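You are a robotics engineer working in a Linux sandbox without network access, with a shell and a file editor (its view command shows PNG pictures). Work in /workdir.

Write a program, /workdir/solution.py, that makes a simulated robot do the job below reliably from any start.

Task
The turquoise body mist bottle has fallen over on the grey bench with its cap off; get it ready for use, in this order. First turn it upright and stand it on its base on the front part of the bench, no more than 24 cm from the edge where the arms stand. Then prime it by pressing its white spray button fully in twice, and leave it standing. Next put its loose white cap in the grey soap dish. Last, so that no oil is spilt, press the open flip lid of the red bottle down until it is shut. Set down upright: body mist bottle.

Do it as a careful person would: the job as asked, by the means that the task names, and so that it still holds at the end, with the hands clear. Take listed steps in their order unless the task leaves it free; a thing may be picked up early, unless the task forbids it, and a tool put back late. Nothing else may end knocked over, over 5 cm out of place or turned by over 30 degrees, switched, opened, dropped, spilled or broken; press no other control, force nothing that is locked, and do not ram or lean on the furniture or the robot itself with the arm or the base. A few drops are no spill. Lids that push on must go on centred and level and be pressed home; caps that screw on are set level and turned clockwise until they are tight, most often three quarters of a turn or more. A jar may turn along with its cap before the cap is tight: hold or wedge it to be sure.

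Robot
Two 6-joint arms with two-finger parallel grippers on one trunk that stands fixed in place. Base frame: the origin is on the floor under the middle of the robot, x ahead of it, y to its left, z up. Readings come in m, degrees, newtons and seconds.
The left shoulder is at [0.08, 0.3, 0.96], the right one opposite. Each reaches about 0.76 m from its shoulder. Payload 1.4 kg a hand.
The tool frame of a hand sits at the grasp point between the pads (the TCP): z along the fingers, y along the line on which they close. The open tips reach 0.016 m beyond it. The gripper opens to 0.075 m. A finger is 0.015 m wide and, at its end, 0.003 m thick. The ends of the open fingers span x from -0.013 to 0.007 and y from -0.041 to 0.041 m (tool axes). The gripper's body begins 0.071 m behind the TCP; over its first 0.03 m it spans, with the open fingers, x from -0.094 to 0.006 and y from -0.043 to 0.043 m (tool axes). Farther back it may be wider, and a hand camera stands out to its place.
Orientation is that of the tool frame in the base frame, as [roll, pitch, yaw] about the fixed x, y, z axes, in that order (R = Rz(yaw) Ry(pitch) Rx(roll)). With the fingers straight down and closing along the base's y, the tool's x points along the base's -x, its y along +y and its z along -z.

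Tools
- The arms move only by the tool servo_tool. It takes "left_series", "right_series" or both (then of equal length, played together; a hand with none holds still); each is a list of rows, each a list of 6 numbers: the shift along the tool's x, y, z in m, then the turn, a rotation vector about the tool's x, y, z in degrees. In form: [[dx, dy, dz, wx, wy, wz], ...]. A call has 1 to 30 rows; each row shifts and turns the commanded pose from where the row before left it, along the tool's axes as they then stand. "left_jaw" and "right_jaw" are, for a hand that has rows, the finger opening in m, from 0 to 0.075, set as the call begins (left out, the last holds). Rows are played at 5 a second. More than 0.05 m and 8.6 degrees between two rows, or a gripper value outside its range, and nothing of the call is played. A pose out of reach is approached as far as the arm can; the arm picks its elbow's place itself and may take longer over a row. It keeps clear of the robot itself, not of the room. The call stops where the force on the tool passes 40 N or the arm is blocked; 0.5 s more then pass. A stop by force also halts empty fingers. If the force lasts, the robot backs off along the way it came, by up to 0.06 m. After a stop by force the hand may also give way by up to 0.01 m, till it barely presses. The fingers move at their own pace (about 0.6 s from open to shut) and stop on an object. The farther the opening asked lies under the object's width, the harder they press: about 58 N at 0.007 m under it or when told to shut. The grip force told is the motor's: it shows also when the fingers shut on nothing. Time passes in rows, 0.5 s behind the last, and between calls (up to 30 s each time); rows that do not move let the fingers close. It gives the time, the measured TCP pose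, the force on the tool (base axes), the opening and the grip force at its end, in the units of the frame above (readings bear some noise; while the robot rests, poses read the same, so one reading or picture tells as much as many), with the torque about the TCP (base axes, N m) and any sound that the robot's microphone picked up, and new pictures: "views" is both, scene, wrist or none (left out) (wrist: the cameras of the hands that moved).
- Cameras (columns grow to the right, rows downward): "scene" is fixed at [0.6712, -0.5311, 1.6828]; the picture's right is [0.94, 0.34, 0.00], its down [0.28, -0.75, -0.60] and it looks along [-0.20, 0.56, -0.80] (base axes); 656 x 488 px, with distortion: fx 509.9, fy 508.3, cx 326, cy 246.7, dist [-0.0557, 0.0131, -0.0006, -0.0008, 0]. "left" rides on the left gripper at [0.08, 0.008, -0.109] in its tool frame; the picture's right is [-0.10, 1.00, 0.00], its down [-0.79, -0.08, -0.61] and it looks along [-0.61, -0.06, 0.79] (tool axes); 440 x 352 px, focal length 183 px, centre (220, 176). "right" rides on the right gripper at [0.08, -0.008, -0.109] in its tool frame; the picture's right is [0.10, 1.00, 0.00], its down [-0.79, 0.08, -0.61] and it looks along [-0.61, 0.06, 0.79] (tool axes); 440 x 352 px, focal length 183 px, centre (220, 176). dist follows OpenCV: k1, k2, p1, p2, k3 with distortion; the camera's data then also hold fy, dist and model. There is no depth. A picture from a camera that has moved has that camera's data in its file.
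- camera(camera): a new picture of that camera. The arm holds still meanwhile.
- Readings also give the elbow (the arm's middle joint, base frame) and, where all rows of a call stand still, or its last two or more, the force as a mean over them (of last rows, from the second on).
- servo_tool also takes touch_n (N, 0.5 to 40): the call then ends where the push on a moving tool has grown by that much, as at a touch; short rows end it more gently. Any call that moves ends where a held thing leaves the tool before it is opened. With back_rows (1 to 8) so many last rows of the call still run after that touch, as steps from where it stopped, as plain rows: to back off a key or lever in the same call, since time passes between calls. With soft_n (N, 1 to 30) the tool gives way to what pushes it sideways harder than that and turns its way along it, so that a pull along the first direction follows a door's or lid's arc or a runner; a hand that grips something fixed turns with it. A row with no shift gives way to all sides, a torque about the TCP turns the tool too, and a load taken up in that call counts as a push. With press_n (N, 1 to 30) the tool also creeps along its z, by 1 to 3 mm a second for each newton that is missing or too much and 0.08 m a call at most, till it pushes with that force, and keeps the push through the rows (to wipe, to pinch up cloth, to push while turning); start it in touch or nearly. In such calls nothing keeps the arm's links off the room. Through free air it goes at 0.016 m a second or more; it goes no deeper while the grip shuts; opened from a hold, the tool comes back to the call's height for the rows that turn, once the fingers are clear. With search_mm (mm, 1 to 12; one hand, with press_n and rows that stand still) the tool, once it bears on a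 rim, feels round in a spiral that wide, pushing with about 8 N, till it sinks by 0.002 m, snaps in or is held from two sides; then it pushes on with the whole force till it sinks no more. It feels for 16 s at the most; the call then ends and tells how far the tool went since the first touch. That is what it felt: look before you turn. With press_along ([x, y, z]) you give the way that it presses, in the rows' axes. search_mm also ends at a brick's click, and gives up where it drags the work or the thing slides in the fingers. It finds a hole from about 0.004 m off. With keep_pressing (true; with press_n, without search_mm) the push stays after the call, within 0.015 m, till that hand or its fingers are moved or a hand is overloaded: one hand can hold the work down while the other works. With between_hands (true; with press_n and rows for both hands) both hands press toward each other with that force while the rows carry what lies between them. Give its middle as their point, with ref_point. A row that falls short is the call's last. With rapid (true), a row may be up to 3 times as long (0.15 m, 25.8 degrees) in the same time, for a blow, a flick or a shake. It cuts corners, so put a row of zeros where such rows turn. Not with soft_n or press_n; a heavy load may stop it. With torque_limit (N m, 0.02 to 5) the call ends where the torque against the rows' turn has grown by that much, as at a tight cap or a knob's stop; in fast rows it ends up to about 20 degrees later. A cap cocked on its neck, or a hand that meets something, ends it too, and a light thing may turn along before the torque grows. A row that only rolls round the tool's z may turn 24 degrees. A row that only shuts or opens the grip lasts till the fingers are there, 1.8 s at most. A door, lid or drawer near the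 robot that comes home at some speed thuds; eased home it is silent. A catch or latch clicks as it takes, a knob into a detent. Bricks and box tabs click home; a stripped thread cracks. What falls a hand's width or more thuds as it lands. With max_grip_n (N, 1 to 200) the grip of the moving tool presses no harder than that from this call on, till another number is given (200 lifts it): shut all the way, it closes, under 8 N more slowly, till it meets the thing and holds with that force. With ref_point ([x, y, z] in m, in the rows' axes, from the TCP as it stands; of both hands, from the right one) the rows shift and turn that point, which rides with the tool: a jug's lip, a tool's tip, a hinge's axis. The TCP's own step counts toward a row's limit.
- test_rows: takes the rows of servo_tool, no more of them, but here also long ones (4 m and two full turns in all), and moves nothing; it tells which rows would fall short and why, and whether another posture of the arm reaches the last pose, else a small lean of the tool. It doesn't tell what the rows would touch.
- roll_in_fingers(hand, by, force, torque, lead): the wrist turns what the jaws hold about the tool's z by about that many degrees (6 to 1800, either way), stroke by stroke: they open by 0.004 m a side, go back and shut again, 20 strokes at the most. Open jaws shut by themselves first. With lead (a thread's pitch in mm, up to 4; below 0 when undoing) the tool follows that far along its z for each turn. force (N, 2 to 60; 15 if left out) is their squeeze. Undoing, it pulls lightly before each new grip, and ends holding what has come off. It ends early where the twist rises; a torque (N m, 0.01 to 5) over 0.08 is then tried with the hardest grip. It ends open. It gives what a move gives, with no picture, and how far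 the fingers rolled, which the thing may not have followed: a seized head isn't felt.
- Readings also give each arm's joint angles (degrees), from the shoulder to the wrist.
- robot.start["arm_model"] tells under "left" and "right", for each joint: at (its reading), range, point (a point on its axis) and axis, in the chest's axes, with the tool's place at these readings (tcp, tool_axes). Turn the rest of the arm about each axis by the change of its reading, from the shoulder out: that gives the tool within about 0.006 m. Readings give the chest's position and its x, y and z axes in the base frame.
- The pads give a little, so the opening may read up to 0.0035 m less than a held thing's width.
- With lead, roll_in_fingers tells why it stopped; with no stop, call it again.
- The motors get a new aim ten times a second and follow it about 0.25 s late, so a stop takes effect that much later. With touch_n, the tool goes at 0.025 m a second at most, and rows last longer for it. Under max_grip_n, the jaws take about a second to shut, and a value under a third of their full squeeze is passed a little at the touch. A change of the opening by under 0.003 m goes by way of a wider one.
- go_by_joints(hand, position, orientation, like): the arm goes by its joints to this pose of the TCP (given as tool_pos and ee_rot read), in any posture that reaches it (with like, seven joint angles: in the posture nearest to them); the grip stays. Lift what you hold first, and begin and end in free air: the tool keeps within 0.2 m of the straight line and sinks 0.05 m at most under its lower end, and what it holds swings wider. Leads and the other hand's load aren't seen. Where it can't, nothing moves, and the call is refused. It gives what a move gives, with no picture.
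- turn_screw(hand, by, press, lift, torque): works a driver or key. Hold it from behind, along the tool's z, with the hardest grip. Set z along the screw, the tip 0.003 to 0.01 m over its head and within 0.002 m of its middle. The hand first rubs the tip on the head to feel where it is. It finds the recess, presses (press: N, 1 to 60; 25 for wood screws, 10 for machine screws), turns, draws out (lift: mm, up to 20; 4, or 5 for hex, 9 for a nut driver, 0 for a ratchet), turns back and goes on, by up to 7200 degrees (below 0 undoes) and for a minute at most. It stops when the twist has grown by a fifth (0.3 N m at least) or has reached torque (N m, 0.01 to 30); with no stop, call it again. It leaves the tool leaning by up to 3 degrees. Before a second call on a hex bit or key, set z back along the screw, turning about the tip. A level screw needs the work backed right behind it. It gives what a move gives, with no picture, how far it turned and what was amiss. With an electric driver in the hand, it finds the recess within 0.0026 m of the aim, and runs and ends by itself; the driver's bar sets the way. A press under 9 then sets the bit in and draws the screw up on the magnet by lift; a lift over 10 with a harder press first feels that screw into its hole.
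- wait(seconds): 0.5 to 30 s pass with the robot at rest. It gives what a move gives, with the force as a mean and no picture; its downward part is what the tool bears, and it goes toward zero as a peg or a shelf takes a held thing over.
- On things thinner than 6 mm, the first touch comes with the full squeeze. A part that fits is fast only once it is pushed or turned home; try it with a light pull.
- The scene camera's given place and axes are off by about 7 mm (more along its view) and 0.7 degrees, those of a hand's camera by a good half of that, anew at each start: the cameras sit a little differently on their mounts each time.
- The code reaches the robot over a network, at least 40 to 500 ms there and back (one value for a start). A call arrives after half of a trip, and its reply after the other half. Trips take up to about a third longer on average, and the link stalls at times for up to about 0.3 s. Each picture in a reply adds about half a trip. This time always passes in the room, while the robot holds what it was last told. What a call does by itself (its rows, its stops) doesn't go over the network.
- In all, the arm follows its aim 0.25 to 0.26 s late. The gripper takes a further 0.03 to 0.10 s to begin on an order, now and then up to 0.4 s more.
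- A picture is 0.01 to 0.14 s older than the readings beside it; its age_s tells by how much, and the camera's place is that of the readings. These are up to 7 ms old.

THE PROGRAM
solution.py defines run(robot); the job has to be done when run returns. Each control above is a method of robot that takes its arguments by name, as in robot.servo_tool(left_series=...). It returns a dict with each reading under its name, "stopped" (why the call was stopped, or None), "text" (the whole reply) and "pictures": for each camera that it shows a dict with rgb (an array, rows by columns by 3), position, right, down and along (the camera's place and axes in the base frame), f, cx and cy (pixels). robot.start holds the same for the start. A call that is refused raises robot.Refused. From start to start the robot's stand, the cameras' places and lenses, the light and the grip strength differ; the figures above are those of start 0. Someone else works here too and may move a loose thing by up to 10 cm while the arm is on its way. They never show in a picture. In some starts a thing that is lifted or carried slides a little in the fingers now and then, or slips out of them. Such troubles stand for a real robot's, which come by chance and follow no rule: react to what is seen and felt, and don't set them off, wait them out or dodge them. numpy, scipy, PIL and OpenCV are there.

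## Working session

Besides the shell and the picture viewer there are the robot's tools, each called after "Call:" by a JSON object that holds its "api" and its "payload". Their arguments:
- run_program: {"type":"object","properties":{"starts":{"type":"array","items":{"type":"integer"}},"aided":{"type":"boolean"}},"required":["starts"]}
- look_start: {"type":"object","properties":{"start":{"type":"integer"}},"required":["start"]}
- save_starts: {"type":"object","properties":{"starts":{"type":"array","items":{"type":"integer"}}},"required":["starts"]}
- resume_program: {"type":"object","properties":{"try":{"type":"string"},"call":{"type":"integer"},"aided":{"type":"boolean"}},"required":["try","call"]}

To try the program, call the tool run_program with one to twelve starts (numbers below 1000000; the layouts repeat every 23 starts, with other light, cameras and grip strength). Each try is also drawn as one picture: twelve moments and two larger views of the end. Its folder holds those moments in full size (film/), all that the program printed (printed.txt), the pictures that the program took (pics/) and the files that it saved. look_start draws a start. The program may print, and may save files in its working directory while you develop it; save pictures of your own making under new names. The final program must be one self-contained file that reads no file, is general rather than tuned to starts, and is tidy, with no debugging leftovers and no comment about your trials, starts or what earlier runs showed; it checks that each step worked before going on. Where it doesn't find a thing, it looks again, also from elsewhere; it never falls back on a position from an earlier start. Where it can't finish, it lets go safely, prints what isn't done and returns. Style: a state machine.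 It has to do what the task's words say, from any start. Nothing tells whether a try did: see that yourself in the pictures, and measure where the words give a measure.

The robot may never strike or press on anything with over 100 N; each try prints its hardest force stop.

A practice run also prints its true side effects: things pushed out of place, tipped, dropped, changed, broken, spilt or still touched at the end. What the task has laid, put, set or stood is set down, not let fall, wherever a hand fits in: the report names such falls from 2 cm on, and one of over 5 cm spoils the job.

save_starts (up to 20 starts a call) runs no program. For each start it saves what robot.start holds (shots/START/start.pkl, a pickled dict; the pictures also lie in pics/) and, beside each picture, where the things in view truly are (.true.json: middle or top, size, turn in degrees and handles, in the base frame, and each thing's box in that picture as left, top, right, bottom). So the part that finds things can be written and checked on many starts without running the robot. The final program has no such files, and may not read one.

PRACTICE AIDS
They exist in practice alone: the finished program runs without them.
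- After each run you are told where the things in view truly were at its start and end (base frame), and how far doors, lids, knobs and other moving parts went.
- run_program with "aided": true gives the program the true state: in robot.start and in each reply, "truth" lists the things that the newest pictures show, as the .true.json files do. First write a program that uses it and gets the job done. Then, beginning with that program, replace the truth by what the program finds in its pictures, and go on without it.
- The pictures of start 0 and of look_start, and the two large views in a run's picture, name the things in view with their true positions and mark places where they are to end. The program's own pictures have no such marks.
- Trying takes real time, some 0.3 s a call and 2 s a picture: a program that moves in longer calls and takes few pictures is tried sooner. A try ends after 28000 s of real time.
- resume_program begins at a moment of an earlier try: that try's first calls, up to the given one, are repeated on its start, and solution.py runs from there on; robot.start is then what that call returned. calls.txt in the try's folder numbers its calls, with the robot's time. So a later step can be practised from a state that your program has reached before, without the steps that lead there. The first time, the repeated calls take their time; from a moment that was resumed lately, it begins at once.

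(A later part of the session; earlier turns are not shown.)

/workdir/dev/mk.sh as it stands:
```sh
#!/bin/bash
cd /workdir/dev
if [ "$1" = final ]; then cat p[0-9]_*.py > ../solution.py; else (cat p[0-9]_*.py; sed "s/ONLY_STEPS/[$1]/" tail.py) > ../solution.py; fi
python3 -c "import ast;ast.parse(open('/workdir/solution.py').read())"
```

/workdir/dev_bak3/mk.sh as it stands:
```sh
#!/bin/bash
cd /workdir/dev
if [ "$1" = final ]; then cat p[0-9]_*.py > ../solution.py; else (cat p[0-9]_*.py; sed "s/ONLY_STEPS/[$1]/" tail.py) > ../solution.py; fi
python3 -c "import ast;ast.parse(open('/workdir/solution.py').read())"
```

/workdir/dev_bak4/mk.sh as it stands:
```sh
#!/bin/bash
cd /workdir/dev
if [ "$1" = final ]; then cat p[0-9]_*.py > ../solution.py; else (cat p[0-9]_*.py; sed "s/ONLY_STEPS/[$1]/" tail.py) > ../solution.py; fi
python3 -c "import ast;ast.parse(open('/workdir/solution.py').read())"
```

```bash
cd /workdir; cat dev/t36.py; cat dev/p3_things.py
```

```text
from t28 import *
st=pickle.load(open('../runs/036_start70/log.pkl','rb'))[2]; j=Job(R(st)); room=j.room; room.edge=.536
for p in ([.72,-.01,.85],[.733,-.016,.849],[.74,-.03,.85],[.75,-.02,.87],[.735,-.0,.81],[.67,-.06,.85],[.69,-.08,.87]):
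    b=Sighting(OIL,OIL.stances[2],Pose(np.array(p),np.eye(3)),1,1); room.things[OIL.name]=b; pose=b.pose; print(p)
    for arm in j.arms:
        o=[]
        for tilt,swing in product(range(60,101,5),span(30,10)):
            R_=tool_axes(arm.azimuth_to(pose.p)+swing,tilt)
            over,shut=(Pose(pose.at(point)-R_@UNDERSIDE,R_) for point in (lid_corner(60)+PRESS_WAIT*UP,lid_corner(0)))
            post=[arm.chain.angles(t) for t in (over,shut,backed(over,PRESS_STANDOFF))]
            eff=strain(arm.chain,post,LID_JAW,room,room.obstacles(OIL)); cr=R_[:,2]@pose.R[:,1]
            o.append((round(abs(tilt-80)/8+abs(swing)/30+3*min(abs(cr+.7),1)+(99 if eff is None else eff),1),tilt,int(swing),[round(arm.chain.margin(q)) for q in post],round(1000*gap_between(placed(PALM_BALLS,shut),placed(OIL.balls,pose)))))
        print('  ',arm.side,sorted(o)[:2],'best margin',max(o,key=lambda x:min(x[3])))


# ---------------------------------------------------------------- the things

MIST_RADIUS, MIST_HEIGHT = 0.0225, 0.181
NECK_RADIUS, NECK_HEIGHT = 0.0122, 0.14
CAP_RADIUS, CAP_HEIGHT = 0.0162, 0.049
SOAP_TOP = 0.016
HINGE = np.array([0.0, 0.016, 0.164])
LID_THICKNESS = 0.0116

MIST_NECK = [Loft([(NECK_HEIGHT, NECK_RADIUS), (0.1607, NECK_RADIUS)], "any", ("hidden", "same"),
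                  step=0.002),
             Loft([(0.169, 0.008), (MIST_HEIGHT, 0.008)], "any", step=0.002)]
MIST_PARTS = [Loft([(0.0072, 0.0222), (0.132, MIST_RADIUS)], "teal", ("other", "other")),
              *MIST_NECK]
# Seen along its length, as it is in the hand, the label shows no colour.
MIST_HELD = [Loft([(0.001, MIST_RADIUS), (0.135, MIST_RADIUS)], "any", step=0.008), *MIST_NECK]
CAP_RINGS = [(0.0, CAP_RADIUS), (CAP_HEIGHT, CAP_RADIUS)]
CAP_INSIDE = grid(span(0.006, 0.006), span(0.006, 0.006), np.linspace(0.008, 0.04, 5))
SOAP = Loft([(0.012, 0.031, 0.0173), (0.0135, 0.031, 0.0173)], "pink", power=2.55,
            pose=Pose(np.zeros(3), axes(6)))
DISH_RINGS = [(0.002, 0.0493, 0.0331), (0.024, 0.0625, 0.0446)]
DISH_PARTS = [Loft(DISH_RINGS, "any", ("hidden", "any"), 5.0), SOAP]
# From near by, the rim shows as a light band with two edges.
INNER_RIM = [(0.023, 0.0602, 0.0423), (0.024, 0.0602, 0.0423)]
DISH_NEAR = [Loft(DISH_RINGS, "any", ("hidden", "light"), 5.0), SOAP,
             Loft(INNER_RIM, "dark", ("hidden", "dark"), 5.0)]
OIL_RINGS = [(0.001, 0.0234, 0.0137), (0.04, 0.0272, 0.0172), (0.09, 0.0289, 0.0179),
             (0.12, 0.0301, 0.0179), (0.138, 0.0284, 0.0173), (0.153, 0.0239, 0.0143),
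             (0.163, 0.0234, 0.0125)]
OIL_BODY = Loft(OIL_RINGS, "red", power=3.1)


def oil_parts(opening):
    """The red bottle with its lid open by this angle."""
    if not opening:
        return [Loft(OIL_RINGS + [(HINGE[2] + LID_THICKNESS, 0.0229, 0.0145)], "red", power=3.0)]
    lid = Pose(HINGE, rot([-np.radians(opening), 0, 0])) @ ORIGIN.shifted([0, -HINGE[1], 0])
    rings = [(0.0, 0.0229, 0.015), (LID_THICKNESS, 0.0229, 0.015)]
    return [OIL_BODY, Loft(rings, "red", power=2.6, pose=lid)]


# A way to rest: the parts seen, the thing's height over the bench and its tilt, the azimuths
# worth trying, and the point of the thing on which the patch of its colour is centred.
Stance = namedtuple("Stance", "parts lift tilt azimuths marker")
# radius and height bound the thing and balls fill it; slack is how far its patch of colour may
# lie from its marker; a sighting needs the merit sure if it may be anywhere, and likely if it is
# near an earlier one; turns are rotation vectors by which it may differ from that one.
Thing = namedtuple("Thing", "name colour stances radius height balls slack sure likely turns")
Sighting = namedtuple("Sighting", "thing stance pose support seen")

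MIST = Thing(
    "body mist bottle", is_teal,
    [Stance(MIST_PARTS, 0.0, 0, [0], (0, 0, 0.07)),
     Stance(MIST_PARTS, MIST_RADIUS, 90, range(0, 360, 12), (0, 0, 0.07))],
    MIST_RADIUS, MIST_HEIGHT,
    np.r_[grid([0], [0], np.linspace(0.02, 0.12, 6), [0.024]),
          [(0, 0, 0.15, 0.014), (0, 0, 0.172, 0.01)]],
    0.04, 0.62, 0.57, grid(span(4, 4), span(4, 4), [0]))
CAP = Thing(
    "cap", is_white,
    [Stance([Loft(CAP_RINGS, "any", ("same", "light"), step=0.003)], 0.0, 0, [0], (0, 0, 0.045)),
     Stance([Loft(CAP_RINGS, "light", ("other", "same"), step=0.003)], CAP_RADIUS, 90,
            range(0, 360, 20), (0, 0, 0.025))],
    CAP_RADIUS, CAP_HEIGHT, grid([0], [0], (0.015, 0.034), [0.018]), 0.018, 0.55, 0.45, [(0, 0, 0)])
DISH = Thing(
    "soap dish", is_pink, [Stance(DISH_PARTS, 0.0, 0, range(0, 180, 12), (0, 0, 0.014))],
    0.07, 0.024, grid(span(0.051, 0.017), span(0.034, 0.017), [0.012], [0.013]),
    0.025, 0.46, 0.38, grid([0], [0], span(5, 5)))
OIL = Thing(
    "red bottle", is_red,
    [Stance(oil_parts(opening), 0.0, 0, range(0, 360 if opening else 180, 20), (0, 0, 0.095))
     for opening in (0, 30, 60)],
    0.032, 0.2, grid((-0.012, 0.012), [0], np.linspace(0.02, 0.18, 8), [0.021]),
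    0.04, 0.5, 0.4, grid([0], [0], (0, 180)))


def placed(balls, pose):
    return np.c_[pose.at(balls[:, :3]), balls[:, 3]]


def gripped_radius(thing, hold):
    """A thing's radius between the pads, given its pose in the tool frame."""
    return NECK_RADIUS if hold.inverse().p[2] > NECK_HEIGHT else thing.radius


def in_work_area(p):
    """Whether a place is ahead of the robot and about within the reach of a shoulder."""
    return p[0] > 0.4 and abs(p[1]) < 0.65 and np.hypot(p[0] - 0.08, abs(p[1]) - 0.3) < 0.8


def middle_of(sighting):
    return sighting.pose.at([0, 0, sighting.thing.height / 2])


def apart(one, other):
    return norm(middle_of(one) - middle_of(other))


def refine(view, thing, stance, pose, loose):
    """Fit a thing near a pose. With loose its height and tilt may be off too, as a hand sees it."""
    level, lean = (0.012, 3.0) if loose else (0.003, 0.7)
    symmetric = len(stance.azimuths) == 1
    leeway = (0.015, 0.015, level, lean, lean, 0.1 if symmetric else 10.0)
    pose, support, seen = fit(view, stance.parts, pose, leeway, pivot=(0, 0, thing.height / 2))
    if thing is CAP:
        pixels = view.project(pose.at(CAP_INSIDE))
        support *= np.mean(is_pale(view.colours(pixels)) | ~view.sees(pixels))
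        support *= 0.88 if stance.tilt else 1.0     # any light streak resembles a lying cap
    return Sighting(thing, stance, pose, support, seen)


def merit(sighting):
    """The support of a sighting, less where much of the thing is out of sight."""
    return sighting.support * min(1.0, 0.3 + sighting.seen)


def rivals(guesses):
    """The best few guesses (score, stance, pose), with the best that point quite another way."""
    guesses = sorted(guesses, key=lambda guess: -guess[0])
    chosen, rest = guesses[:3], guesses[3:]
    for least in (60, 120):
        turns = [angle_between(guess[2].R[:, 2], chosen[0][2].R[:, 2]) for guess in rest]
        chosen += [guess for guess, turn in zip(rest, turns) if least < turn <= least + 60][:1]
    return chosen


def search(view, thing, loose=False):
    """Sightings of a thing at the patches of its colour, the best first."""
    sightings = []
    for blob in view.blobs(thing.colour, 20)[:30]:
        guesses = []
        for stance in thing.stances:
            for azimuth in stance.azimuths:
                pose = Pose(np.zeros(3), axes(azimuth, stance.tilt))
                marker = pose.at(stance.marker)
                spot = view.on_level(blob.mean(0), view.level + stance.lift + marker[2])[0]
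                scale = view.focal[0] / norm(spot - view.frame.p)
                share = len(blob) / (2 * thing.radius * thing.height * scale ** 2)
                near_enough = scale * min(thing.radius, 0.0185) > 6.5
                if in_work_area(spot) and near_enough and 0.08 < share < 2.0:
                    steps = span(thing.slack, max(0.003, 2.0 / scale))
                    guesses += [(score, stance, moved) for score, moved in best_shifts(
                        view, stance.parts, pose.shifted(spot - marker), grid(steps, steps, [0]))]
        for _, stance, pose in rivals(guesses):
            sighting = refine(view, thing, stance, pose, loose)
            corners = np.concatenate([part.corners for part in stance.parts])
            explained = covered(view.project(sighting.pose.at(corners)), blob, -2.0).mean()
            sightings.append(sighting._replace(support=sighting.support * (0.5 + 0.5 * explained)))
    return sorted(sightings, key=merit, reverse=True)


def find_edge(view):
    """The x of the bench's front edge: the last long straight edge before its bare top."""
    xs, ys = np.arange(0.34, 0.7, 0.002), span(0.55, 0.01)
    scores = np.zeros(len(xs))
    for slant in span(0.06, 0.005):
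        points = grid(xs, ys, [BENCH_Z]).reshape(len(xs), len(ys), 3)
        points[..., 0] += slant * points[..., 1]
        inner, outer = (view.project(points + [x, 0, 0]) for x in (0.004, -0.004))
        clear = clarity(edge_strength("any", view.colours(inner), view.colours(outer)))
        seen = view.sees(inner)
        scores = np.maximum(scores, (clear * seen).sum(1) / np.maximum(seen.sum(1), len(ys) / 3))
    peaks = np.nonzero((scores >= np.roll(scores, 1)) & (scores >= np.roll(scores, -1))
                       & (scores > 0.8 * scores.max()) & (scores > 0.45))[0]
    return float(xs[peaks[-1]]) if len(peaks) else None


def is_upright(sighting):
    return sighting.stance.tilt == 0


def levelled(sighting, height=None):
    """The sighting's pose, turned about this height or its middle to the tilt of its stance."""
    R, tilt = sighting.pose.R, sighting.stance.tilt
    want = axes(azimuth_of(R[:, 2]), tilt)[:, 2]
    pivot = (height or sighting.thing.height / 2) * UP
    R = turn_between(R[:, 2], want) @ R
    return Pose(sighting.pose.at(pivot) - R @ pivot, R)


def track(view, sighting, reach):
    """A new sighting from a hand's camera, within reach of an earlier one and rather near than far.

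    The hand may be turned by some degrees from how it is read, which shows on a long thing.
    """
    thing, pose, middle = sighting.thing, levelled(sighting), middle_of(sighting)
    sight = turn_between(UP, unit(middle - view.frame.p))
    steps = span(reach, 2.5 * norm(middle - view.frame.p) / view.focal[0])
    shifts = grid(steps, steps, span(0.75 * reach, 0.007)) @ sight.T
    stances = [stance for stance in thing.stances if stance.tilt == sighting.stance.tilt]

    def nearness(point):
        return 1 - 0.08 * (norm(point - middle) / reach) ** 2

    guesses = []
    for stance, turn in product(stances, rot(np.radians(thing.turns) @ pose.R.T)):
        turned = Pose(middle + turn @ (pose.p - middle), turn @ pose.R)
        found = best_shifts(view, stance.parts, turned, shifts, 3 + 40 // len(thing.turns), 2.4)
        guesses += [(score * nearness(middle + moved.p - turned.p), stance, moved)
                    for score, moved in found]
    guesses.sort(key=lambda guess: -guess[0])
    starts = [guess[1:] for guess in guesses[:12]] + [(sighting.stance, sighting.pose)]
    return max((refine(view, thing, *start, True) for start in starts),
               key=lambda seen: merit(seen) * nearness(middle_of(seen)))


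def track_held(view, sighting, tool):
    """A new sighting of a thing that may have slid or swung between the pads."""
    parts, guesses = MIST_HELD if sighting.thing is MIST else sighting.stance.parts, []
    shifts = grid(span(0.03, 0.002), [0], span(0.03, 0.002)) @ tool.R.T
    for turn in np.radians(span(24, 6)):
        swing = rot(turn * tool.R[:, 1])
        swung = Pose(tool.p + swing @ (sighting.pose.p - tool.p), swing @ sighting.pose.R)
        guesses += best_shifts(view, parts, swung, shifts)
    guesses.sort(key=lambda guess: -guess[0])
    fits = [fit(view, parts, pose, (0.006, 0.001, 0.006, 1.0, 5.0, 1.0), pose.local(tool.p), tool.R)
            for pose in [sighting.pose] + [pose for _, pose in guesses[:3]]]
    best = max(fits[1:], key=lambda found: found.support)
    return Sighting(*sighting[:2], *(best if best.support > fits[0].support + 0.08 else fits[0]))


def soap_top(view, dish):
    """The middle of the soap's top, which may have slid in the dish, with the dish's axes."""
    starts = best_shifts(view, DISH_NEAR, dish.pose, grid(*[span(0.008, 0.002)] * 3), 5, 1.5, 0.003)
    fits = [fit(view, DISH_NEAR, pose, (0.01,) * 3 + (3.0, 3.0, 8.0), reaches=(4, 3, 2.5, 2, 2))
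            for _, pose in [(0.0, dish.pose)] + starts]
    pose = max(fits, key=lambda found: found.support).pose
    slides = grid(span(0.02, 0.002), span(0.02, 0.002), [0]) @ pose.R.T
    starts = best_shifts(view, [SOAP], pose, slides)
    soap = fit(view, [SOAP], starts[0][1] if starts else pose,
               (0.004, 0.004, 0.0001, 0.01, 0.01, 10.0), frame=pose.R)
    return Pose((soap.pose if soap.support > 0.4 else pose).at(SOAP_TOP * UP), pose.R)


def is_in_dish(cap, dish):
    """Whether the cap is within the dish's rim, where one on the bench cannot be."""
    x, y, _ = dish.pose.local(middle_of(cap))
    return bool(abs(x) < 0.066 and abs(y) < 0.049)


def lid_opening(view, pose):
    """By how many degrees the red bottle's lid is open, and the bottle's pose that goes with it."""
    fits = {opening: fit(view, oil_parts(opening), pose, (0.004,) * 3 + (1.5, 1.5, 4.0), HINGE)
            for opening in range(0, 91, 10)}
    opening = max(fits, key=lambda opening: fits[opening].support)
    return opening, fits[opening].pose


def hinge_seen(view, pose):
    """Where the red bottle's hinge is, should the bottle have leant over from this pose."""
    leans = [pose @ Pose(np.zeros(3), rot([lean, 0, 0])) for lean in np.radians(span(6, 1.5))]
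    leeway = (0.001, 0.001, 0.001, 1.0, 0.5, 1.0)
    fits = [fit(view, [OIL_BODY], lean, leeway, frame=pose.R, reaches=(4, 3, 2.5))
            for lean in leans]
    return max(fits, key=lambda found: found.support).pose.at(HINGE)
```

```bash
cd /workdir; cat dev/p2_view.py
```

```text
# ---------------------------------------------------------------- pictures

class View:
    """A picture with its camera and the bench's level; hidden lists solids that are in its way."""

    def __init__(self, picture, frame=None, hidden=(), level=BENCH_Z):
        rgb = np.asarray(picture["rgb"], np.float32)
        self.rgb = cv2.GaussianBlur(rgb, (0, 0), 0.7)
        self.height, self.width = rgb.shape[:2]
        self.frame, self.level = frame or camera_frame(picture), level
        self.focal = np.array([picture["f"], picture.get("fy", picture["f"])], float)
        self.centre = np.array([picture["cx"], picture["cy"]], float) - 0.5
        self.dist = np.array(picture.get("dist", np.zeros(5)), float)
        self.free = np.zeros((self.height, self.width), np.uint8)
        self.free[3:-3, 3:-3] = 1
        for corners in hidden:
            hull = cv2.convexHull(self.project(corners).round().astype(np.int32))
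            cv2.fillConvexPoly(self.free, hull, 0)
            cv2.polylines(self.free, [hull], True, 0, 5)
        self.balance()

    def balance(self):
        """Take the colour cast out, so that the bench looks grey."""
        pixels = self.project(grid(0.7 + span(0.16, 0.02), span(0.5, 0.02), [self.level]))
        samples = self.colours(pixels)[self.sees(pixels)] + 1
        if len(samples) >= 30:
            cast = np.median(samples / samples.mean(1, keepdims=True), 0)
            self.rgb = self.rgb / np.clip(cast, 0.85, 1.15).astype(np.float32)

    def without(self, balls):
        """The same picture with these balls masked."""
        other = copy(self)
        other.free = self.free.copy()
        depths = self.frame.local(balls[:, :3])[:, 2]
        for pixel, depth, radius in zip(self.project(balls[:, :3]), depths, balls[:, 3]):
            if depth > radius:
                size = int(self.focal[0] * radius / depth)
                cv2.circle(other.free, tuple(map(int, pixel)), size, 0, -1)
        return other

    def project(self, points):
        local = self.frame.local(points)
        xy = np.clip(local[..., :2] / np.maximum(local[..., 2:], 1e-3), -3.0, 3.0)
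        x, y = xy[..., 0], xy[..., 1]
        k1, k2, p1, p2, k3 = self.dist
        r2 = x * x + y * y
        gain = 1 + r2 * (k1 + r2 * (k2 + r2 * k3))
        bent = np.stack([x * gain + 2 * p1 * x * y + p2 * (r2 + 2 * x * x),
                         y * gain + 2 * p2 * x * y + p1 * (r2 + 2 * y * y)], -1)
        return bent * self.focal + self.centre

    def on_level(self, pixels, z):
        """Where the rays through these pixels meet the level z."""
        (fx, fy), (cx, cy) = self.focal, self.centre
        matrix = np.array([[fx, 0, cx], [0, fy, cy], [0, 0, 1]])
        xy = cv2.undistortPoints(np.reshape(pixels, (-1, 1, 2)).astype(float), matrix, self.dist)
        rays = np.c_[xy.reshape(-1, 2), np.ones(len(xy))] @ self.frame.R.T
        return self.frame.p + rays * (z - self.frame.p[2]) / np.minimum(rays[:, 2:], -1e-3)

    def colours(self, pixels):
        """Colours at an array of pixel positions."""
        flat = np.reshape(pixels, (-1, 2)).astype(np.float32)
        rows = np.resize(flat, (len(flat) // 4096 + 1, min(len(flat), 4096), 2))
        found = cv2.remap(self.rgb, rows, None, cv2.INTER_LINEAR, borderMode=cv2.BORDER_REPLICATE)
        return found.reshape(-1, 3)[:len(flat)].reshape(np.shape(pixels)[:-1] + (3,))

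    def sees(self, pixels):
        column = np.clip(np.round(pixels[..., 0]), 0, self.width - 1).astype(int)
        row = np.clip(np.round(pixels[..., 1]), 0, self.height - 1).astype(int)
        return self.free[row, column] > 0

    def blobs(self, test, least):
        """Pixel lists of the patches whose colour passes the test, the largest first."""
        mask = (test(self.rgb) & (self.free > 0)).astype(np.uint8)
        mask = cv2.morphologyEx(mask, cv2.MORPH_CLOSE, np.ones((3, 3), np.uint8))
        count, labels, stats, _ = cv2.connectedComponentsWithStats(mask)
        order = sorted(range(1, count), key=lambda k: -stats[k, cv2.CC_STAT_AREA])
        return [np.argwhere(labels == k)[:, ::-1] for k in order
                if stats[k, cv2.CC_STAT_AREA] >= least]


def camera_frame(picture):
    R = np.array([picture["right"], picture["down"], picture["along"]], float).T
    return Pose(np.array(picture["position"], float), Rotation.from_matrix(R).as_matrix())


def channels(rgb):
    return np.moveaxis(rgb, -1, 0)


def is_teal(rgb):
    r, g, b = channels(rgb)
    return (np.minimum(g, b) > 1.3 * r + 8) & (b < 1.5 * g) & (g < 1.35 * b)


def is_red(rgb):
    r, g, b = channels(rgb)
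    return r > 2.0 * np.maximum(g, b) + 10


def is_pink(rgb):
    r, g, b = channels(rgb)
    return (r > 1.07 * g) & (r < 1.5 * g) & (b > 0.9 * g) & stands_out(rgb)


def is_clutter(rgb):
    """Strong yellows and greens, which none of the job's things has."""
    r, g, b = channels(rgb)
    return ((g > 1.7 * b + 15) & (g > 0.55 * r)) | (g > 1.3 * np.maximum(r, b) + 8)


def is_pale(rgb):
    r, g, b = channels(rgb)
    return (np.abs(r - g) < 0.15 * g) & (b > 0.9 * g) & (b < 1.4 * g)


def is_white(rgb):
    r, g, b = channels(rgb)
    near_clutter = cv2.dilate(is_clutter(rgb).astype(np.uint8), np.ones((25, 25), np.uint8)) > 0
    return ((np.abs(r - g) < 0.08 * g) & (b > 0.97 * g) & (b < 1.3 * g) & stands_out(rgb)
            & ~near_clutter)


def stands_out(rgb):
    """Where a picture is brighter than the surroundings."""
    level = np.clip(rgb.mean(-1), 0, 255).astype(np.uint8)
    return level > 1.2 * cv2.medianBlur(level, 61)


def edge_strength(kind, inner, outer):
    """How clearly the step from the inner to the outer colour is an edge of this kind."""
    r, g, b = channels(inner - outer)
    if kind == "teal":
        return np.maximum((g + b) / 2 - r, 0) / 8
    if kind == "red":
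        return np.maximum(r - g, 0) / 12
    if kind == "pink":
        return np.maximum(r - g, 0) / 5
    level = (inner + outer).mean(-1) / 2 + 20
    if kind == "dark":
        return np.maximum(-(r + g + b) / 3, 0) / (0.1 * level)
    if kind == "light":
        return np.maximum(b, 0) / (0.08 * level)
    return np.sqrt((r * r + g * g + b * b) / 3) / (0.08 * level)


# ---------------------------------------------------------------- outlines

Outline = namedtuple("Outline", "points normals kinds")


class Loft:
    """A convex solid along z, given by rings of (height, half width[, half depth]).

    kind names the edge that its outline makes. ends tells how each end looks: "same" as the
    wall, "other" (a change of colour), "hidden" (no edge there), or a kind of edge of its own.
    """

    def __init__(self, rings, kind, ends=("same", "same"), power=2.0, pose=ORIGIN, step=0.004):
        rings = np.array([(ring[0], ring[1], ring[-1]) for ring in rings])
        z = np.linspace(rings[0, 0], rings[-1, 0], max(2, round(np.ptp(rings[:, 0]) / step) + 1))
        width, depth = (np.interp(z, rings[:, 0], rings[:, k]) for k in (1, 2))
        angle = np.linspace(0, 2 * np.pi, 48, endpoint=False)
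        c, s = np.cos(angle), np.sin(angle)
        radius = (np.abs(c) ** power + np.abs(s) ** power) ** (-1 / power)
        mesh = np.stack([np.outer(width, c * radius), np.outer(depth, s * radius),
                         np.outer(z, np.ones(48))], -1)
        self.mesh = pose.at(mesh)
        self.round = unit(np.roll(self.mesh, -1, 1) - np.roll(self.mesh, 1, 1))
        self.along = unit(np.gradient(self.mesh, axis=0))
        self.normal = unit(np.cross(self.round, self.along))
        self.axis, self.kind, self.ends = pose.R[:, 2], kind, ends
        self.corners = self.mesh.reshape(-1, 3)
        self.middle = self.corners.mean(0)

    def hides(self, other, eye):
        """Whether the other part's edges are lost where this part lies behind or before them."""
        if "pink" in (self.kind, other.kind):
            return False
        return other.kind == "red" or norm(self.middle - eye) < norm(other.middle - eye)

    def edges(self, eye):
        """Groups of (points, tangents, outward directions, kind) on the outline from the eye."""
        facing = np.sum(self.normal * (eye - self.mesh), -1)
        ring, k = np.nonzero((facing > 0) != (np.roll(facing, -1, 1) > 0))
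        after = (k + 1) % facing.shape[1]
        share = (facing[ring, k] / (facing[ring, k] - facing[ring, after]))[:, None]
        points, normals = (a[ring, k] * (1 - share) + a[ring, after] * share
                           for a in (self.mesh, self.normal))
        groups = [(points, np.cross(normals, eye - points), normals, self.kind)]
        for end, sign, look in zip((0, -1), (-1, 1), self.ends):
            if look == "hidden":
                continue
            points, tangents, front = self.mesh[end], self.round[end], facing[end] > 0
            radial = unit(points - points.mean(0))
            lengthwise = sign * self.along[end]
            open_to_eye = sign * self.axis @ (eye - points.mean(0)) > 0
            if not open_to_eye or look == "other":
                groups.append((points[front], tangents[front], lengthwise[front], self.kind))
            elif look == "same":
                groups.append((points[~front], tangents[~front], radial[~front], self.kind))
            else:
                groups.append((points, tangents, radial, look))
        return groups


def covered(hull_pixels, pixels, margin=1.0):
    """Which pixels lie inside the hull of the others by more than the margin."""
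    hull = cv2.convexHull(hull_pixels.astype(np.float32))[:, 0]
    inward = unit(np.roll(hull, -1, 0) - hull)[:, ::-1] * [-1, 1]
    return (pixels @ inward.T - np.sum(hull * inward, 1)).min(1) > margin


def picture_normals(view, points, tangents, outward):
    pixels = view.project(points)
    along = unit(view.project(points + 1e-4 * unit(tangents)) - pixels)
    normals = along[:, ::-1] * [1, -1]
    out = view.project(points + 1e-4 * outward) - pixels
    return normals * np.where(np.sum(normals * out, 1) < 0, -1, 1)[:, None]


def outline(view, parts, pose):
    """The visible outline of a thing: its points in its own frame and their picture normals."""
    eye = pose.local(view.frame.p)
    points, normals, kinds = [], [], []
    for part in parts:
        groups = part.edges(eye)
        own, tangents, outward = (np.concatenate([g[k] for g in groups]) for k in range(3))
        keep = np.ones(len(own), bool)
        for other in parts:
            if other is not part and other.hides(part, eye):
                keep &= ~covered(view.project(pose.at(other.corners)), view.project(pose.at(own)))
        points.append(own[keep])
        normals.append(picture_normals(view, pose.at(own), tangents @ pose.R.T,
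                                       outward @ pose.R.T)[keep])
        kinds.append(np.concatenate([np.full(len(g[0]), g[3], "U5") for g in groups])[keep])
    return Outline(*map(np.concatenate, (points, normals, kinds)))


def response(view, line, pixels, width=1.0):
    """Edge strengths at pixels shaped (any, outline points, 2); zero where nothing is seen."""
    inner = view.colours(pixels - width * line.normals)
    outer = view.colours(pixels + width * line.normals)
    strength = np.zeros(pixels.shape[:-1])
    for kind in set(line.kinds):
        own = line.kinds == kind
        strength[:, own] = edge_strength(kind, inner[:, own], outer[:, own])
    return strength * view.sees(pixels)


def clarity(strength):
    return strength ** 2 / (1 + strength ** 2)


def best_shifts(view, parts, pose, shifts, count=1, width=2.0, apart=0.01):
    """Of the shifted poses, those whose outline lies best on edges, with their scores.

    Edges of a thing's own colour tell more than others, and must be the stronger for it.
    """
    line = outline(view, parts, pose)
    line = Outline(*(a[::max(1, len(line.points) // 70)] for a in line))
    if not len(line.points):
        return []
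    coloured, scores = np.isin(line.kinds, ("teal", "red")), []
    weights = np.where(coloured, 3.0, 1.0)
    for some in np.array_split(shifts, len(shifts) // 2000 + 1):
        pixels = view.project(pose.at(line.points) + some[:, None])
        clear = clarity(response(view, line, pixels, width) / np.where(coloured, 3.0, width))
        scores.append(clear @ weights / ((0.3 + 0.7 * view.sees(pixels)) @ weights))
    scores, found = np.concatenate(scores), []
    for _ in range(count):
        k = int(np.argmax(scores))
        found.append((scores[k], pose.shifted(shifts[k])))
        scores[np.linalg.norm(shifts - shifts[k], axis=1) < apart] = 0
    return found


def match_edges(view, line, pixels, reach):
    """For each outline point the offset along its normal to the best edge, and its weight."""
    offsets = span(reach, 0.5)
    strength = response(view, line, pixels + offsets[:, None, None] * line.normals)
    before, here, after = strength[:-2], strength[1:-1], strength[2:]
    peaks = np.where((here >= before) & (here > after), here, 0)
    k = np.argmax(np.sqrt(peaks) * np.exp(-(offsets[1:-1, None] / reach) ** 2), 0)
    before, here, after, peak = (a[k, np.arange(len(k))] for a in (before, here, after, peaks))
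    fraction = 0.5 * (after - before) / np.maximum(2 * here - before - after, 1e-6)
    return offsets[1:-1][k] + 0.5 * np.clip(fraction, -1, 1), clarity(peak)


Fit = namedtuple("Fit", "pose support seen")


def fit(view, parts, pose, leeway, pivot=(0, 0, 0), frame=ORIGIN.R, reaches=(6, 5, 4, 3, 2.5, 2.5)):
    """Refine a pose on the picture's edges.

    leeway is how far it may be expected to shift along, and turn about, the frame's axes; it
    turns about the pivot. support is the share of its visible outline that lies on edges, and
    seen is the share of its outline that is visible.
    """
    scale = np.r_[leeway[:3], np.radians(leeway[3:])]
    centre = pose.at(pivot)

    def moved(x):
        turn = rot(frame @ (scale * x)[3:])
        return Pose(centre + frame @ (scale * x)[:3] + turn @ (pose.p - centre), turn @ pose.R)

    x = np.zeros(6)
    for reach in reaches:
        line = outline(view, parts, moved(x))
        if len(line.points) < 8:
            return Fit(pose, 0.0, 0.0)
        pixels = view.project(moved(x).at(line.points))
        offsets, weights = match_edges(view, line, pixels, reach)
        slopes = np.stack([np.sum((view.project(moved(x + 0.01 * e).at(line.points)) - pixels)
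                                  * line.normals, 1) / 0.01 for e in np.eye(6)], 1)
        step = np.zeros(6)
        for _ in range(5):
            misses = offsets - slopes @ step
            weighted = slopes.T * weights / (1 + (4 * misses / reach) ** 2) ** 2
            step = np.linalg.solve(weighted @ slopes + np.eye(6), weighted @ offsets - x)
        x = x + step
    seen = view.sees(pixels)
    agree = weights * np.exp(-0.5 * (offsets - slopes @ step) ** 2)
    return Fit(moved(x), float(agree[seen].sum() / max(seen.sum(), 1)), float(seen.mean()))
```

```bash
cd /workdir; dev/mk.sh; cd dev; timeout 300 python3 t36.py 2>&1 | tail -25; cat p4_arm.py
```

```text
[0.72, -0.01, 0.85]
   left [(np.float64(1.7), 85, 0, [17, 18, 49], 34), (np.float64(1.9), 85, -10, [14, 16, 46], 34)] best margin (np.float64(3.3), 100, 0, [37, 35, 40], 34)
   right [(np.float64(4.0), 85, 0, [16, 32, 48], 43), (np.float64(4.2), 90, 0, [26, 38, 55], 43)] best margin (np.float64(5.5), 100, 0, [36, 45, 40], 43)
[0.733, -0.016, 0.849]
   left [(np.float64(2.5), 90, 0, [16, 16, 50], 34), (np.float64(2.6), 95, -10, [21, 20, 52], 34)] best margin (np.float64(3.3), 100, 0, [29, 26, 42], 34)
   right [(np.float64(4.3), 90, 0, [19, 33, 51], 43), (np.float64(4.7), 90, -10, [16, 31, 49], 40)] best margin (np.float64(5.5), 100, 0, [31, 40, 42], 43)
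[0.74, -0.03, 0.85]
   left [(np.float64(3.6), 95, 0, [14, 11, 50], 34), (np.float64(3.7), 100, 0, [20, 17, 45], 34)] best margin (np.float64(3.7), 100, 0, [20, 17, 45], 34)
   right [(np.float64(4.4), 90, 0, [18, 32, 51], 42), (np.float64(4.8), 90, -10, [15, 30, 48], 40)] best margin (np.float64(5.5), 100, 0, [30, 39, 42], 43)
[0.75, -0.02, 0.87]
   left [(np.float64(4.6), 100, 0, [11, 8, 49], 34), (np.float64(99.7), 80, -20, [-11, -11, -11], 34)] best margin (np.float64(4.6), 100, 0, [11, 8, 49], 34)
   right [(np.float64(5.7), 100, 0, [18, 30, 48], 43), (np.float64(5.9), 95, 0, [10, 26, 48], 43)] best margin (np.float64(5.7), 100, 0, [18, 30, 48], 43)
[0.735, -0.0, 0.81]
   left [(np.float64(1.6), 85, 0, [20, 19, 51], 34), (np.float64(1.7), 85, -10, [17, 17, 49], 34)] best margin (np.float64(3.4), 100, 0, [36, 32, 35], 34)
   right [(np.float64(4.2), 90, 0, [21, 33, 53], 43), (np.float64(4.5), 85, 0, [12, 27, 47], 43)] best margin (np.float64(5.5), 100, 0, [31, 39, 36], 43)
[0.67, -0.06, 0.85]
   left [(np.float64(0.6), 80, -10, [20, 21, 47], 34), (np.float64(0.6), 80, 0, [22, 23, 49], 34)] best margin (np.float64(2.5), 95, 0, [44, 42, 47], 34)
   right [(np.float64(2.7), 80, -30, [30, 44, 45], 36), (np.float64(2.8), 80, -20, [39, 50, 57], 37)] best margin (np.float64(4.6), 90, 10, [56, 53, 54], 45)
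[0.69, -0.08, 0.87]
   left [(np.float64(2.1), 90, 0, [18, 17, 50], 34), (np.float64(2.3), 90, -10, [14, 14, 48], 34)] best margin (np.float64(3.1), 100, 0, [31, 28, 45], 34)
   right [(np.float64(2.7), 80, -20, [28, 42, 49], 37), (np.float64(2.9), 80, -30, [16, 34, 39], 35)] best margin (np.float64(4.2), 90, 0, [49, 58, 59], 42)


# ---------------------------------------------------------------- the arms

JOINTS = [0, 1, 3, 4, 5, 6]
STIFFNESS = np.array([80.0, 80.0, 80.0, 10.0, 10.0, 10.0])     # N m per radian
FRICTION = np.radians([0.3, 0.21, 0.37, 0.33, 0.25, 0.3])       # lead that keeps a joint going
LOADED = np.radians([0.0, 0.9, 0.0, 0.0, 0.0, 0.0])             # more of it for each metre of reach
BACKLASH = np.radians(0.14)                                     # of the swing, to either side
SWING_LAG = 1.2 * FRICTION[0]                                   # by which it trails its aim
RUN_UP = np.radians([0.35, 0.45, 0.55, 0.7, 0.7, 0.7])          # least turn that is made truly
MOST_BIAS = np.radians(2.2)                                     # of a joint's standing error
WIDE_OPEN = 0.075
FINGERTIP = np.array([0.0065, 0.0, 0.016])                      # the shut tips' lower corner
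UNDERSIDE = np.array([0.008, 0.0, 0.001])                       # where they are laid on a lid

# Balls that fill a hand, as x, y, z and radius in its tool frame; a finger's y starts at its pad.
FINGER_BALLS = np.array([
    (0.004, 0.002, 0.013, 0.003), (-0.005, 0.002, 0.012, 0.003), (0.003, 0.003, 0.002, 0.004),
    (-0.011, 0.003, 0.003, 0.004), (0.002, 0.004, -0.012, 0.005), (-0.02, 0.004, -0.012, 0.005),
    (-0.002, 0.008, -0.03, 0.009), (-0.027, 0.008, -0.03, 0.009), (-0.009, 0.014, -0.052, 0.016),
    (-0.038, 0.014, -0.052, 0.016)])
PALM_BALLS = np.array([(x, y, -0.095, 0.03) for x in (-0.02, -0.068) for y in (-0.025, 0.025)]
                      + [(-0.044, 0, -0.14, 0.045), (0.04, 0, -0.125, 0.015),
                         (0.08, 0, -0.118, 0.018)])


class Setback(Exception):
    """A step has not gone as planned."""


class Fingers:
    """The outline of the open fingers, as their own camera sees it."""

    INNER = [(0.0041, 0.0136), (-0.0036, 0.014), (-0.0101, 0.008), (-0.0236, -0.0095),
             (-0.034, -0.0275)]
    OUTER = [(0.0004, 0.0149), (0.0027, 0.0138), (0.0074, -0.0122), (0.0148, -0.0296),
             (0.0199, -0.042)]

    def __init__(self, gap):
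        self.groups = []
        shares = np.linspace(0.1, 0.9, 5)[:, None]
        for side in (-1, 1):
            inner = np.array([(x, side * gap / 2, z) for x, z in self.INNER])
            outer = np.array([(0.006, side * (gap / 2 + y), z) for y, z in self.OUTER])
            for corners, outward in ((inner, (-1.0, 0.0, 1.0)), (outer, (0.0, side, 0.6))):
                self.groups += [(a + shares * (b - a), np.tile(b - a, (5, 1)),
                                 np.tile(outward, (5, 1)), "dark")
                                for a, b in zip(corners, corners[1:])]

    def edges(self, _eye):
        return self.groups


def finger_balls(gap):
    one = FINGER_BALLS + [0, gap / 2, 0, 0]
    return np.r_[one, one * [1, -1, 1, 1]]


def turn_about(axis, a, b):
    """The angle about an axis that takes a to b, in radians."""
    return np.arctan2(axis @ np.cross(a, b), a @ b - (a @ axis) * (b @ axis))


class Chain:
    """The kinematics of one arm: a swing, three pitch joints, a yaw and a roll."""

    def __init__(self, start, side):
        model = start["arm_model"][side]
        chest = Pose(np.array(start["chest position"], float), np.transpose(start["chest axes"]))
        tool = Rotation.from_matrix(np.transpose(model["tool_axes"])).as_matrix()
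        self.zero = np.radians(model["at"])[JOINTS]
        self.low, self.high = np.radians(model["range"])[JOINTS].T
        self.axis = unit(np.array(model["axis"])[JOINTS] @ chest.R.T)
        self.point = chest.at(np.array(model["point"])[JOINTS])
        self.tool = chest @ Pose(np.array(model["tcp"], float), tool)
        self.wrist = self.point[5] + self.axis[5] * (self.axis[5] @ (self.point[4] - self.point[5]))

    def frames(self, q):
        """The tool's pose, and each joint's axis and a point on it."""
        motion, joint_axes, points = ORIGIN, [], []
        turns = rot(self.axis * (q - self.zero)[:, None])
        for axis, point, turn in zip(self.axis, self.point, turns):
            joint_axes.append(motion.R @ axis)
            points.append(motion.at(point))
            motion = motion @ Pose(point - turn @ point, turn)
        return motion @ self.tool, np.array(joint_axes), np.array(points)

    def pose(self, q):
        return self.frames(q)[0]

    def angles(self, pose):
        """The joint angles for a tool pose; the arm is stretched where that is out of reach."""
        axis, point, normal = self.axis, self.point, self.axis[1]
        motion = pose @ self.tool.inverse()
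        wrist = motion.at(self.wrist) - point[0]
        swing = turn_about(axis[0], self.wrist - point[0], wrist)
        back = rot(-swing * axis[0])
        R, wrist = back @ motion.R, point[0] + back @ wrist
        pointing = R @ axis[5]
        ahead = unit(axis[5] - normal * (normal @ axis[5]))
        across = np.clip(pointing @ normal, -1, 1)
        yaw = turn_about(axis[4], axis[5], across * normal + np.sqrt(1 - across ** 2) * ahead)
        pitch = turn_about(normal, ahead, pointing)
        pitched = rot(pitch * normal)
        roll = turn_about(axis[5], axis[4], (pitched @ rot(yaw * axis[4])).T @ R @ axis[4])
        upper, fore = point[2] - point[1], point[3] - point[2]
        reach = wrist - pitched @ (self.wrist - point[3]) - point[1]
        cosine = (reach @ reach - upper @ upper - fore @ fore) / (2 * norm(upper) * norm(fore))
        elbow = np.arccos(np.clip(cosine, -1, 1)) - turn_about(normal, upper, fore)
        shoulder = turn_about(normal, upper + rot(elbow * normal) @ fore, reach)
        q = self.zero + [swing, shoulder, elbow, pitch - shoulder - elbow, yaw, roll]
        return (q + np.pi) % (2 * np.pi) - np.pi

    def slack(self, q):
        """How many degrees a posture keeps from a stretched elbow."""
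        upper, fore = np.diff(self.point[1:4], axis=0)
        return float(np.degrees(turn_about(self.axis[1], upper, fore) + q[2] - self.zero[2] - 0.2))

    def margin(self, q):
        """How many degrees a posture keeps from the joints' limits and from a stretched elbow."""
        return min(float(np.degrees(np.minimum(q - self.low, self.high - q).min())), self.slack(q))

    def eased(self, pose):
        """The joint angles for a pose; if it is too far, the hand leans outward about its tips."""
        tip, sideways, options = pose.at(FINGERTIP), unit(np.cross(pose.p - self.point[0], UP)), []
        for lean in np.radians(np.arange(0, 10.1, 0.25)):
            R = rot(lean * sideways) @ pose.R
            options.append(self.angles(Pose(tip - R @ FINGERTIP, R)))
            if self.slack(options[-1]) > 9:
                break
        return max(options, key=self.slack)

    def friction(self, q):
        return FRICTION + LOADED * norm((self.pose(q).p - self.point[1])[:2])

    def lead(self, q, force):
        """By how much the joints must be led to push down with a force at the fingertips."""
        tool, joint_axes, points = self.frames(q)
        return np.cross(joint_axes, tool.at(FINGERTIP) - points) @ (-force * UP) / STIFFNESS

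    def give(self, q):
        """How far the tool must be led for each newton of such a push."""
        return norm(self.pose(q + self.lead(q, 1.0)).p - self.pose(q).p)

    def balls(self, q, gap):
        """Balls that fill the hand and the arm, as rows of x, y, z and radius."""
        tool, _, points = self.frames(q)
        links = np.r_[np.linspace(points[1], points[2], 5),
                      np.linspace(points[2], points[3], 5)[1:], points[4:]]
        return np.r_[placed(np.r_[finger_balls(gap), PALM_BALLS], tool),
                     np.c_[links, np.full(len(links), 0.042)]]

    def bend(self, start, end):
        """Postures on the straight way between two, in joint space."""
        move = self.pose(start).inverse() @ self.pose(end)
        count = max(np.degrees(np.abs(end - start)).max() / 4.5, norm(move.p) / 0.025,
                    np.degrees(norm(rotvec(move.R))) / 6.0, 1.0)
        return list(np.linspace(start, end, int(np.ceil(count)) + 1)[1:])

    def line(self, start, end, step=0.012):
        """Postures that take the tool straight from one pose to another."""
        turn = rotvec(end.R @ start.R.T)
        count = int(np.ceil(max(norm(end.p - start.p) / step, np.degrees(norm(turn)) / 3.0, 1.0)))
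        return [self.eased(start.toward(end, share)) for share in np.arange(1, count + 1) / count]


class Arm:
    """One arm: its readings, its commanded posture and its camera."""

    def __init__(self, robot, side):
        self.robot, self.side = robot, side
        self.chain = Chain(robot.start, side)
        self.swing = np.radians(robot.start[side + "_joint angles"][0])
        self.read(robot.start)
        self.goal = self.aim = self.q
        self.bias, self.samples = np.zeros(6), 0
        self.clicks = 0
        self.mount = self.find_mount(robot.start["pictures"][side])

    def read(self, reply):
        """Take the readings in; the arm trails the motor of its swing by the backlash."""
        turn = Rotation.from_euler("xyz", reply[self.side + "_ee_rot"], degrees=True)
        pose = Pose(np.array(reply[self.side + "_tool_pos"], float), turn.as_matrix())
        motor, base = self.chain.angles(pose)[0], self.chain.point[0]
        self.swing = np.clip(self.swing, motor - BACKLASH, motor + BACKLASH)
        self.pose = Pose(base, rot((self.swing - motor) * self.chain.axis[0])) @ pose.shifted(-base)
        self.q = self.chain.angles(self.pose)
        self.posture = [float(angle) for angle in reply[self.side + "_joint angles"]]
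        self.gap = reply[self.side + "_finger_gap"]

    def find_mount(self, picture):
        """The camera's pose in the tool frame, set right by where it sees the fingers."""
        given = self.pose.inverse() @ camera_frame(picture)
        view, fingers = View(picture, given), [Fingers(self.gap)]
        shifts = grid(span(0.012, 0.0015), span(0.012, 0.0015), span(0.015, 0.003)) @ given.R.T
        _, rough = best_shifts(view, fingers, ORIGIN, shifts)[0]
        found = fit(view, fingers, rough, (0.004,) * 3 + (0.01, 0.01, 0.3), frame=given.R)
        return found.pose.inverse() @ given if found.support > 0.5 else given

    def view(self):
        """A new picture from the hand's camera, with the gripper masked."""
        picture = self.robot.camera(camera=self.side)["pictures"][self.side]
        finger = np.array([(0.007, 0, 0.018), (-0.013, 0, 0.018), (0.007, 0.004, 0.018),
                           (0.007, 0.03, -0.06), (0.007, 0, -0.07), (-0.06, 0, -0.07),
                           (-0.06, 0.03, -0.07)]) + [0, self.gap / 2, 0]
        palm = grid((0.008, -0.09), (-0.06, 0.06), (-0.058, -0.14))
        hidden = [self.pose.at(corners) for corners in (finger, finger * [1, -1, 1], palm)]
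        return View(picture, self.pose @ self.mount, hidden)

    def azimuth_to(self, point):
        return azimuth_of(point - self.chain.point[0])

    def play(self, aims, jaw=None, **options):
        """Command these joint angles, about one a row, and wait for the arm to come to rest."""
        if jaw is not None:
            options[self.side + "_jaw"] = jaw
        aims = np.clip(aims, self.chain.low + 0.02, self.chain.high - 0.02)
        aims = [q for a, b in zip([self.aim, *aims], aims) for q in self.chain.bend(a, b)]
        for first in range(0, len(aims), 30):
            batch = aims[first:first + 30]
            poses = [self.chain.pose(q) for q in [self.aim] + batch]
            rows = [np.r_[a.local(b.p), np.degrees(rotvec(a.R.T @ b.R))].tolist()
                    for a, b in zip(poses, poses[1:])]
            reply = self.robot.servo_tool(**{self.side + "_series": rows}, **options)
            for swing in (np.array(batch) - self.bias)[:, 0]:
                self.swing = swing + np.clip(self.swing - swing, -SWING_LAG, SWING_LAG)
            self.read(reply)
            self.clicks += "click" in str(reply.get("heard"))
            self.aim = batch[-1]
            if reply["stopped"] or "out of reach" in reply["text"]:
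                self.anchor()
                raise Setback(reply["stopped"] or f"the {self.side} arm's aim was out of reach")

    def anchor(self):
        """Command the pose that the arm has, so that later rows start from a known one."""
        self.goal = self.aim = self.q
        turn = Rotation.from_matrix(self.pose.R).as_euler("xyz", degrees=True)
        self.read(self.robot.go_by_joints(hand=self.side, position=self.pose.p.tolist(),
                                          orientation=turn.tolist(), like=self.posture))

    def follow(self, path, free=True, **options):
        """Go through these postures, each joint led by its friction and its standing error.

        The way ends gently. In free air the standing error is learnt from where it ends.
        """
        path = [self.goal, *path]
        path[-1:] = [path[-1] + share * (path[-2] - path[-1]) for share in (0.5, 0.25, 0.1, 0.0)]
        friction = self.chain.friction(path[-1])
        drag = np.clip(self.aim - self.q - self.bias, -friction, friction)
        one_way, aims = np.zeros(6), []
        for q, step in zip(path[1:], np.diff(path, axis=0)):
            drag = np.clip(drag + 8 * step, -friction, friction)
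            one_way = np.where(step * one_way < 0, step, one_way + step)
            aims.append(q + self.bias + drag)
        self.goal = path[-1]
        self.play(aims + aims[-1:], **options)
        if free:
            lead = self.aim - self.q
            self.learn(np.where(np.abs(one_way) > 0.7 * RUN_UP, lead - drag,
                                np.clip(self.bias, lead - friction, lead + friction)))

    def learn(self, shown):
        """Learn from the standing error that a move has shown.

        A free arm sags. Where it stays well above its aim, it bears on something and shows nothing.
        """
        miss = norm(self.pose.p - self.chain.pose(self.goal).p)
        if miss > 0.035:
            self.follow([self.q], free=False)
            raise Setback(f"the {self.side} arm was held back")
        self.samples = self.samples + 1 if miss < 0.014 else 1
        bias = self.bias + (shown - self.bias) * np.clip(1.5 / self.samples, 0.3, 0.95)
        if self.chain.pose(self.q + bias).p[2] > self.chain.pose(self.q).p[2] - 0.006:
            self.bias = np.clip(bias, -MOST_BIAS, MOST_BIAS)

    def settle(self, pose, onward, within=0.0015):
        """Come to a pose again from a little behind it, while it is missed by too much."""
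        q = self.chain.eased(pose)
        pose = self.chain.pose(q)
        way = q - self.chain.angles(pose.shifted(-0.005 * onward))
        way = np.where(way < 0, -1, 1) * np.maximum(np.abs(way), RUN_UP)
        for attempt in range(3):
            if norm(self.pose.p - pose.p) < within * (1 + attempt / 4):
                break
            self.follow([q - share * way for share in (1.0, 1.0, 1.0, 0.85, 0.7, 0.55, 0.4, 0.0)])

    def glide(self, pose, step=0.012, **options):
        """Go straight to a pose."""
        path = self.chain.line(self.chain.pose(self.goal), pose, step)
        if min(map(self.chain.margin, path)) < min(-3.0, self.chain.margin(self.q)):
            raise Setback(f"the {self.side} arm cannot reach that far")
        self.follow(path, **options)

    def trace(self, poses):
        """Go through these poses, in touch with something."""
        self.follow([self.chain.eased(pose) for pose in poses], free=False)

    def draw_back(self, shift):
        """Shift the hand by as much of this as is within reach."""
        least = min(1.0, self.chain.margin(self.q))
        path = list(takewhile(lambda q: self.chain.margin(q) >= least,
                              self.chain.line(self.pose, self.pose.shifted(shift), 0.008)))
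        if path:
            self.follow(path)

    def grip(self, jaw, force=200):
        """Set the fingers while the arm holds still; its standing error is then learnt anew."""
        self.samples = 0
        self.play([self.aim] * 6, jaw, max_grip_n=force)

    def relax(self):
        """Stop pressing on what the hand has met."""
        self.goal = self.q
        self.play([self.q + self.bias] * 2)

    def lower(self, most, step):
        """Go down in short steps until the hand stays behind; tell whether it did."""
        start = self.pose
        for depth in np.arange(step, most, step):
            self.glide(start.shifted(-depth * UP), free=False)
            if self.pose.p[2] - (start.p[2] - depth) > 1.6 * step:
                return True
        return False

    def push(self, rest, forces):
        """Lead the joints beyond their aim at rest, for these forces; tell where the tips are."""
        self.play([rest + self.chain.lead(rest, force) for force in [*forces, forces[-1]]])
        return self.pose.at(FINGERTIP)
```

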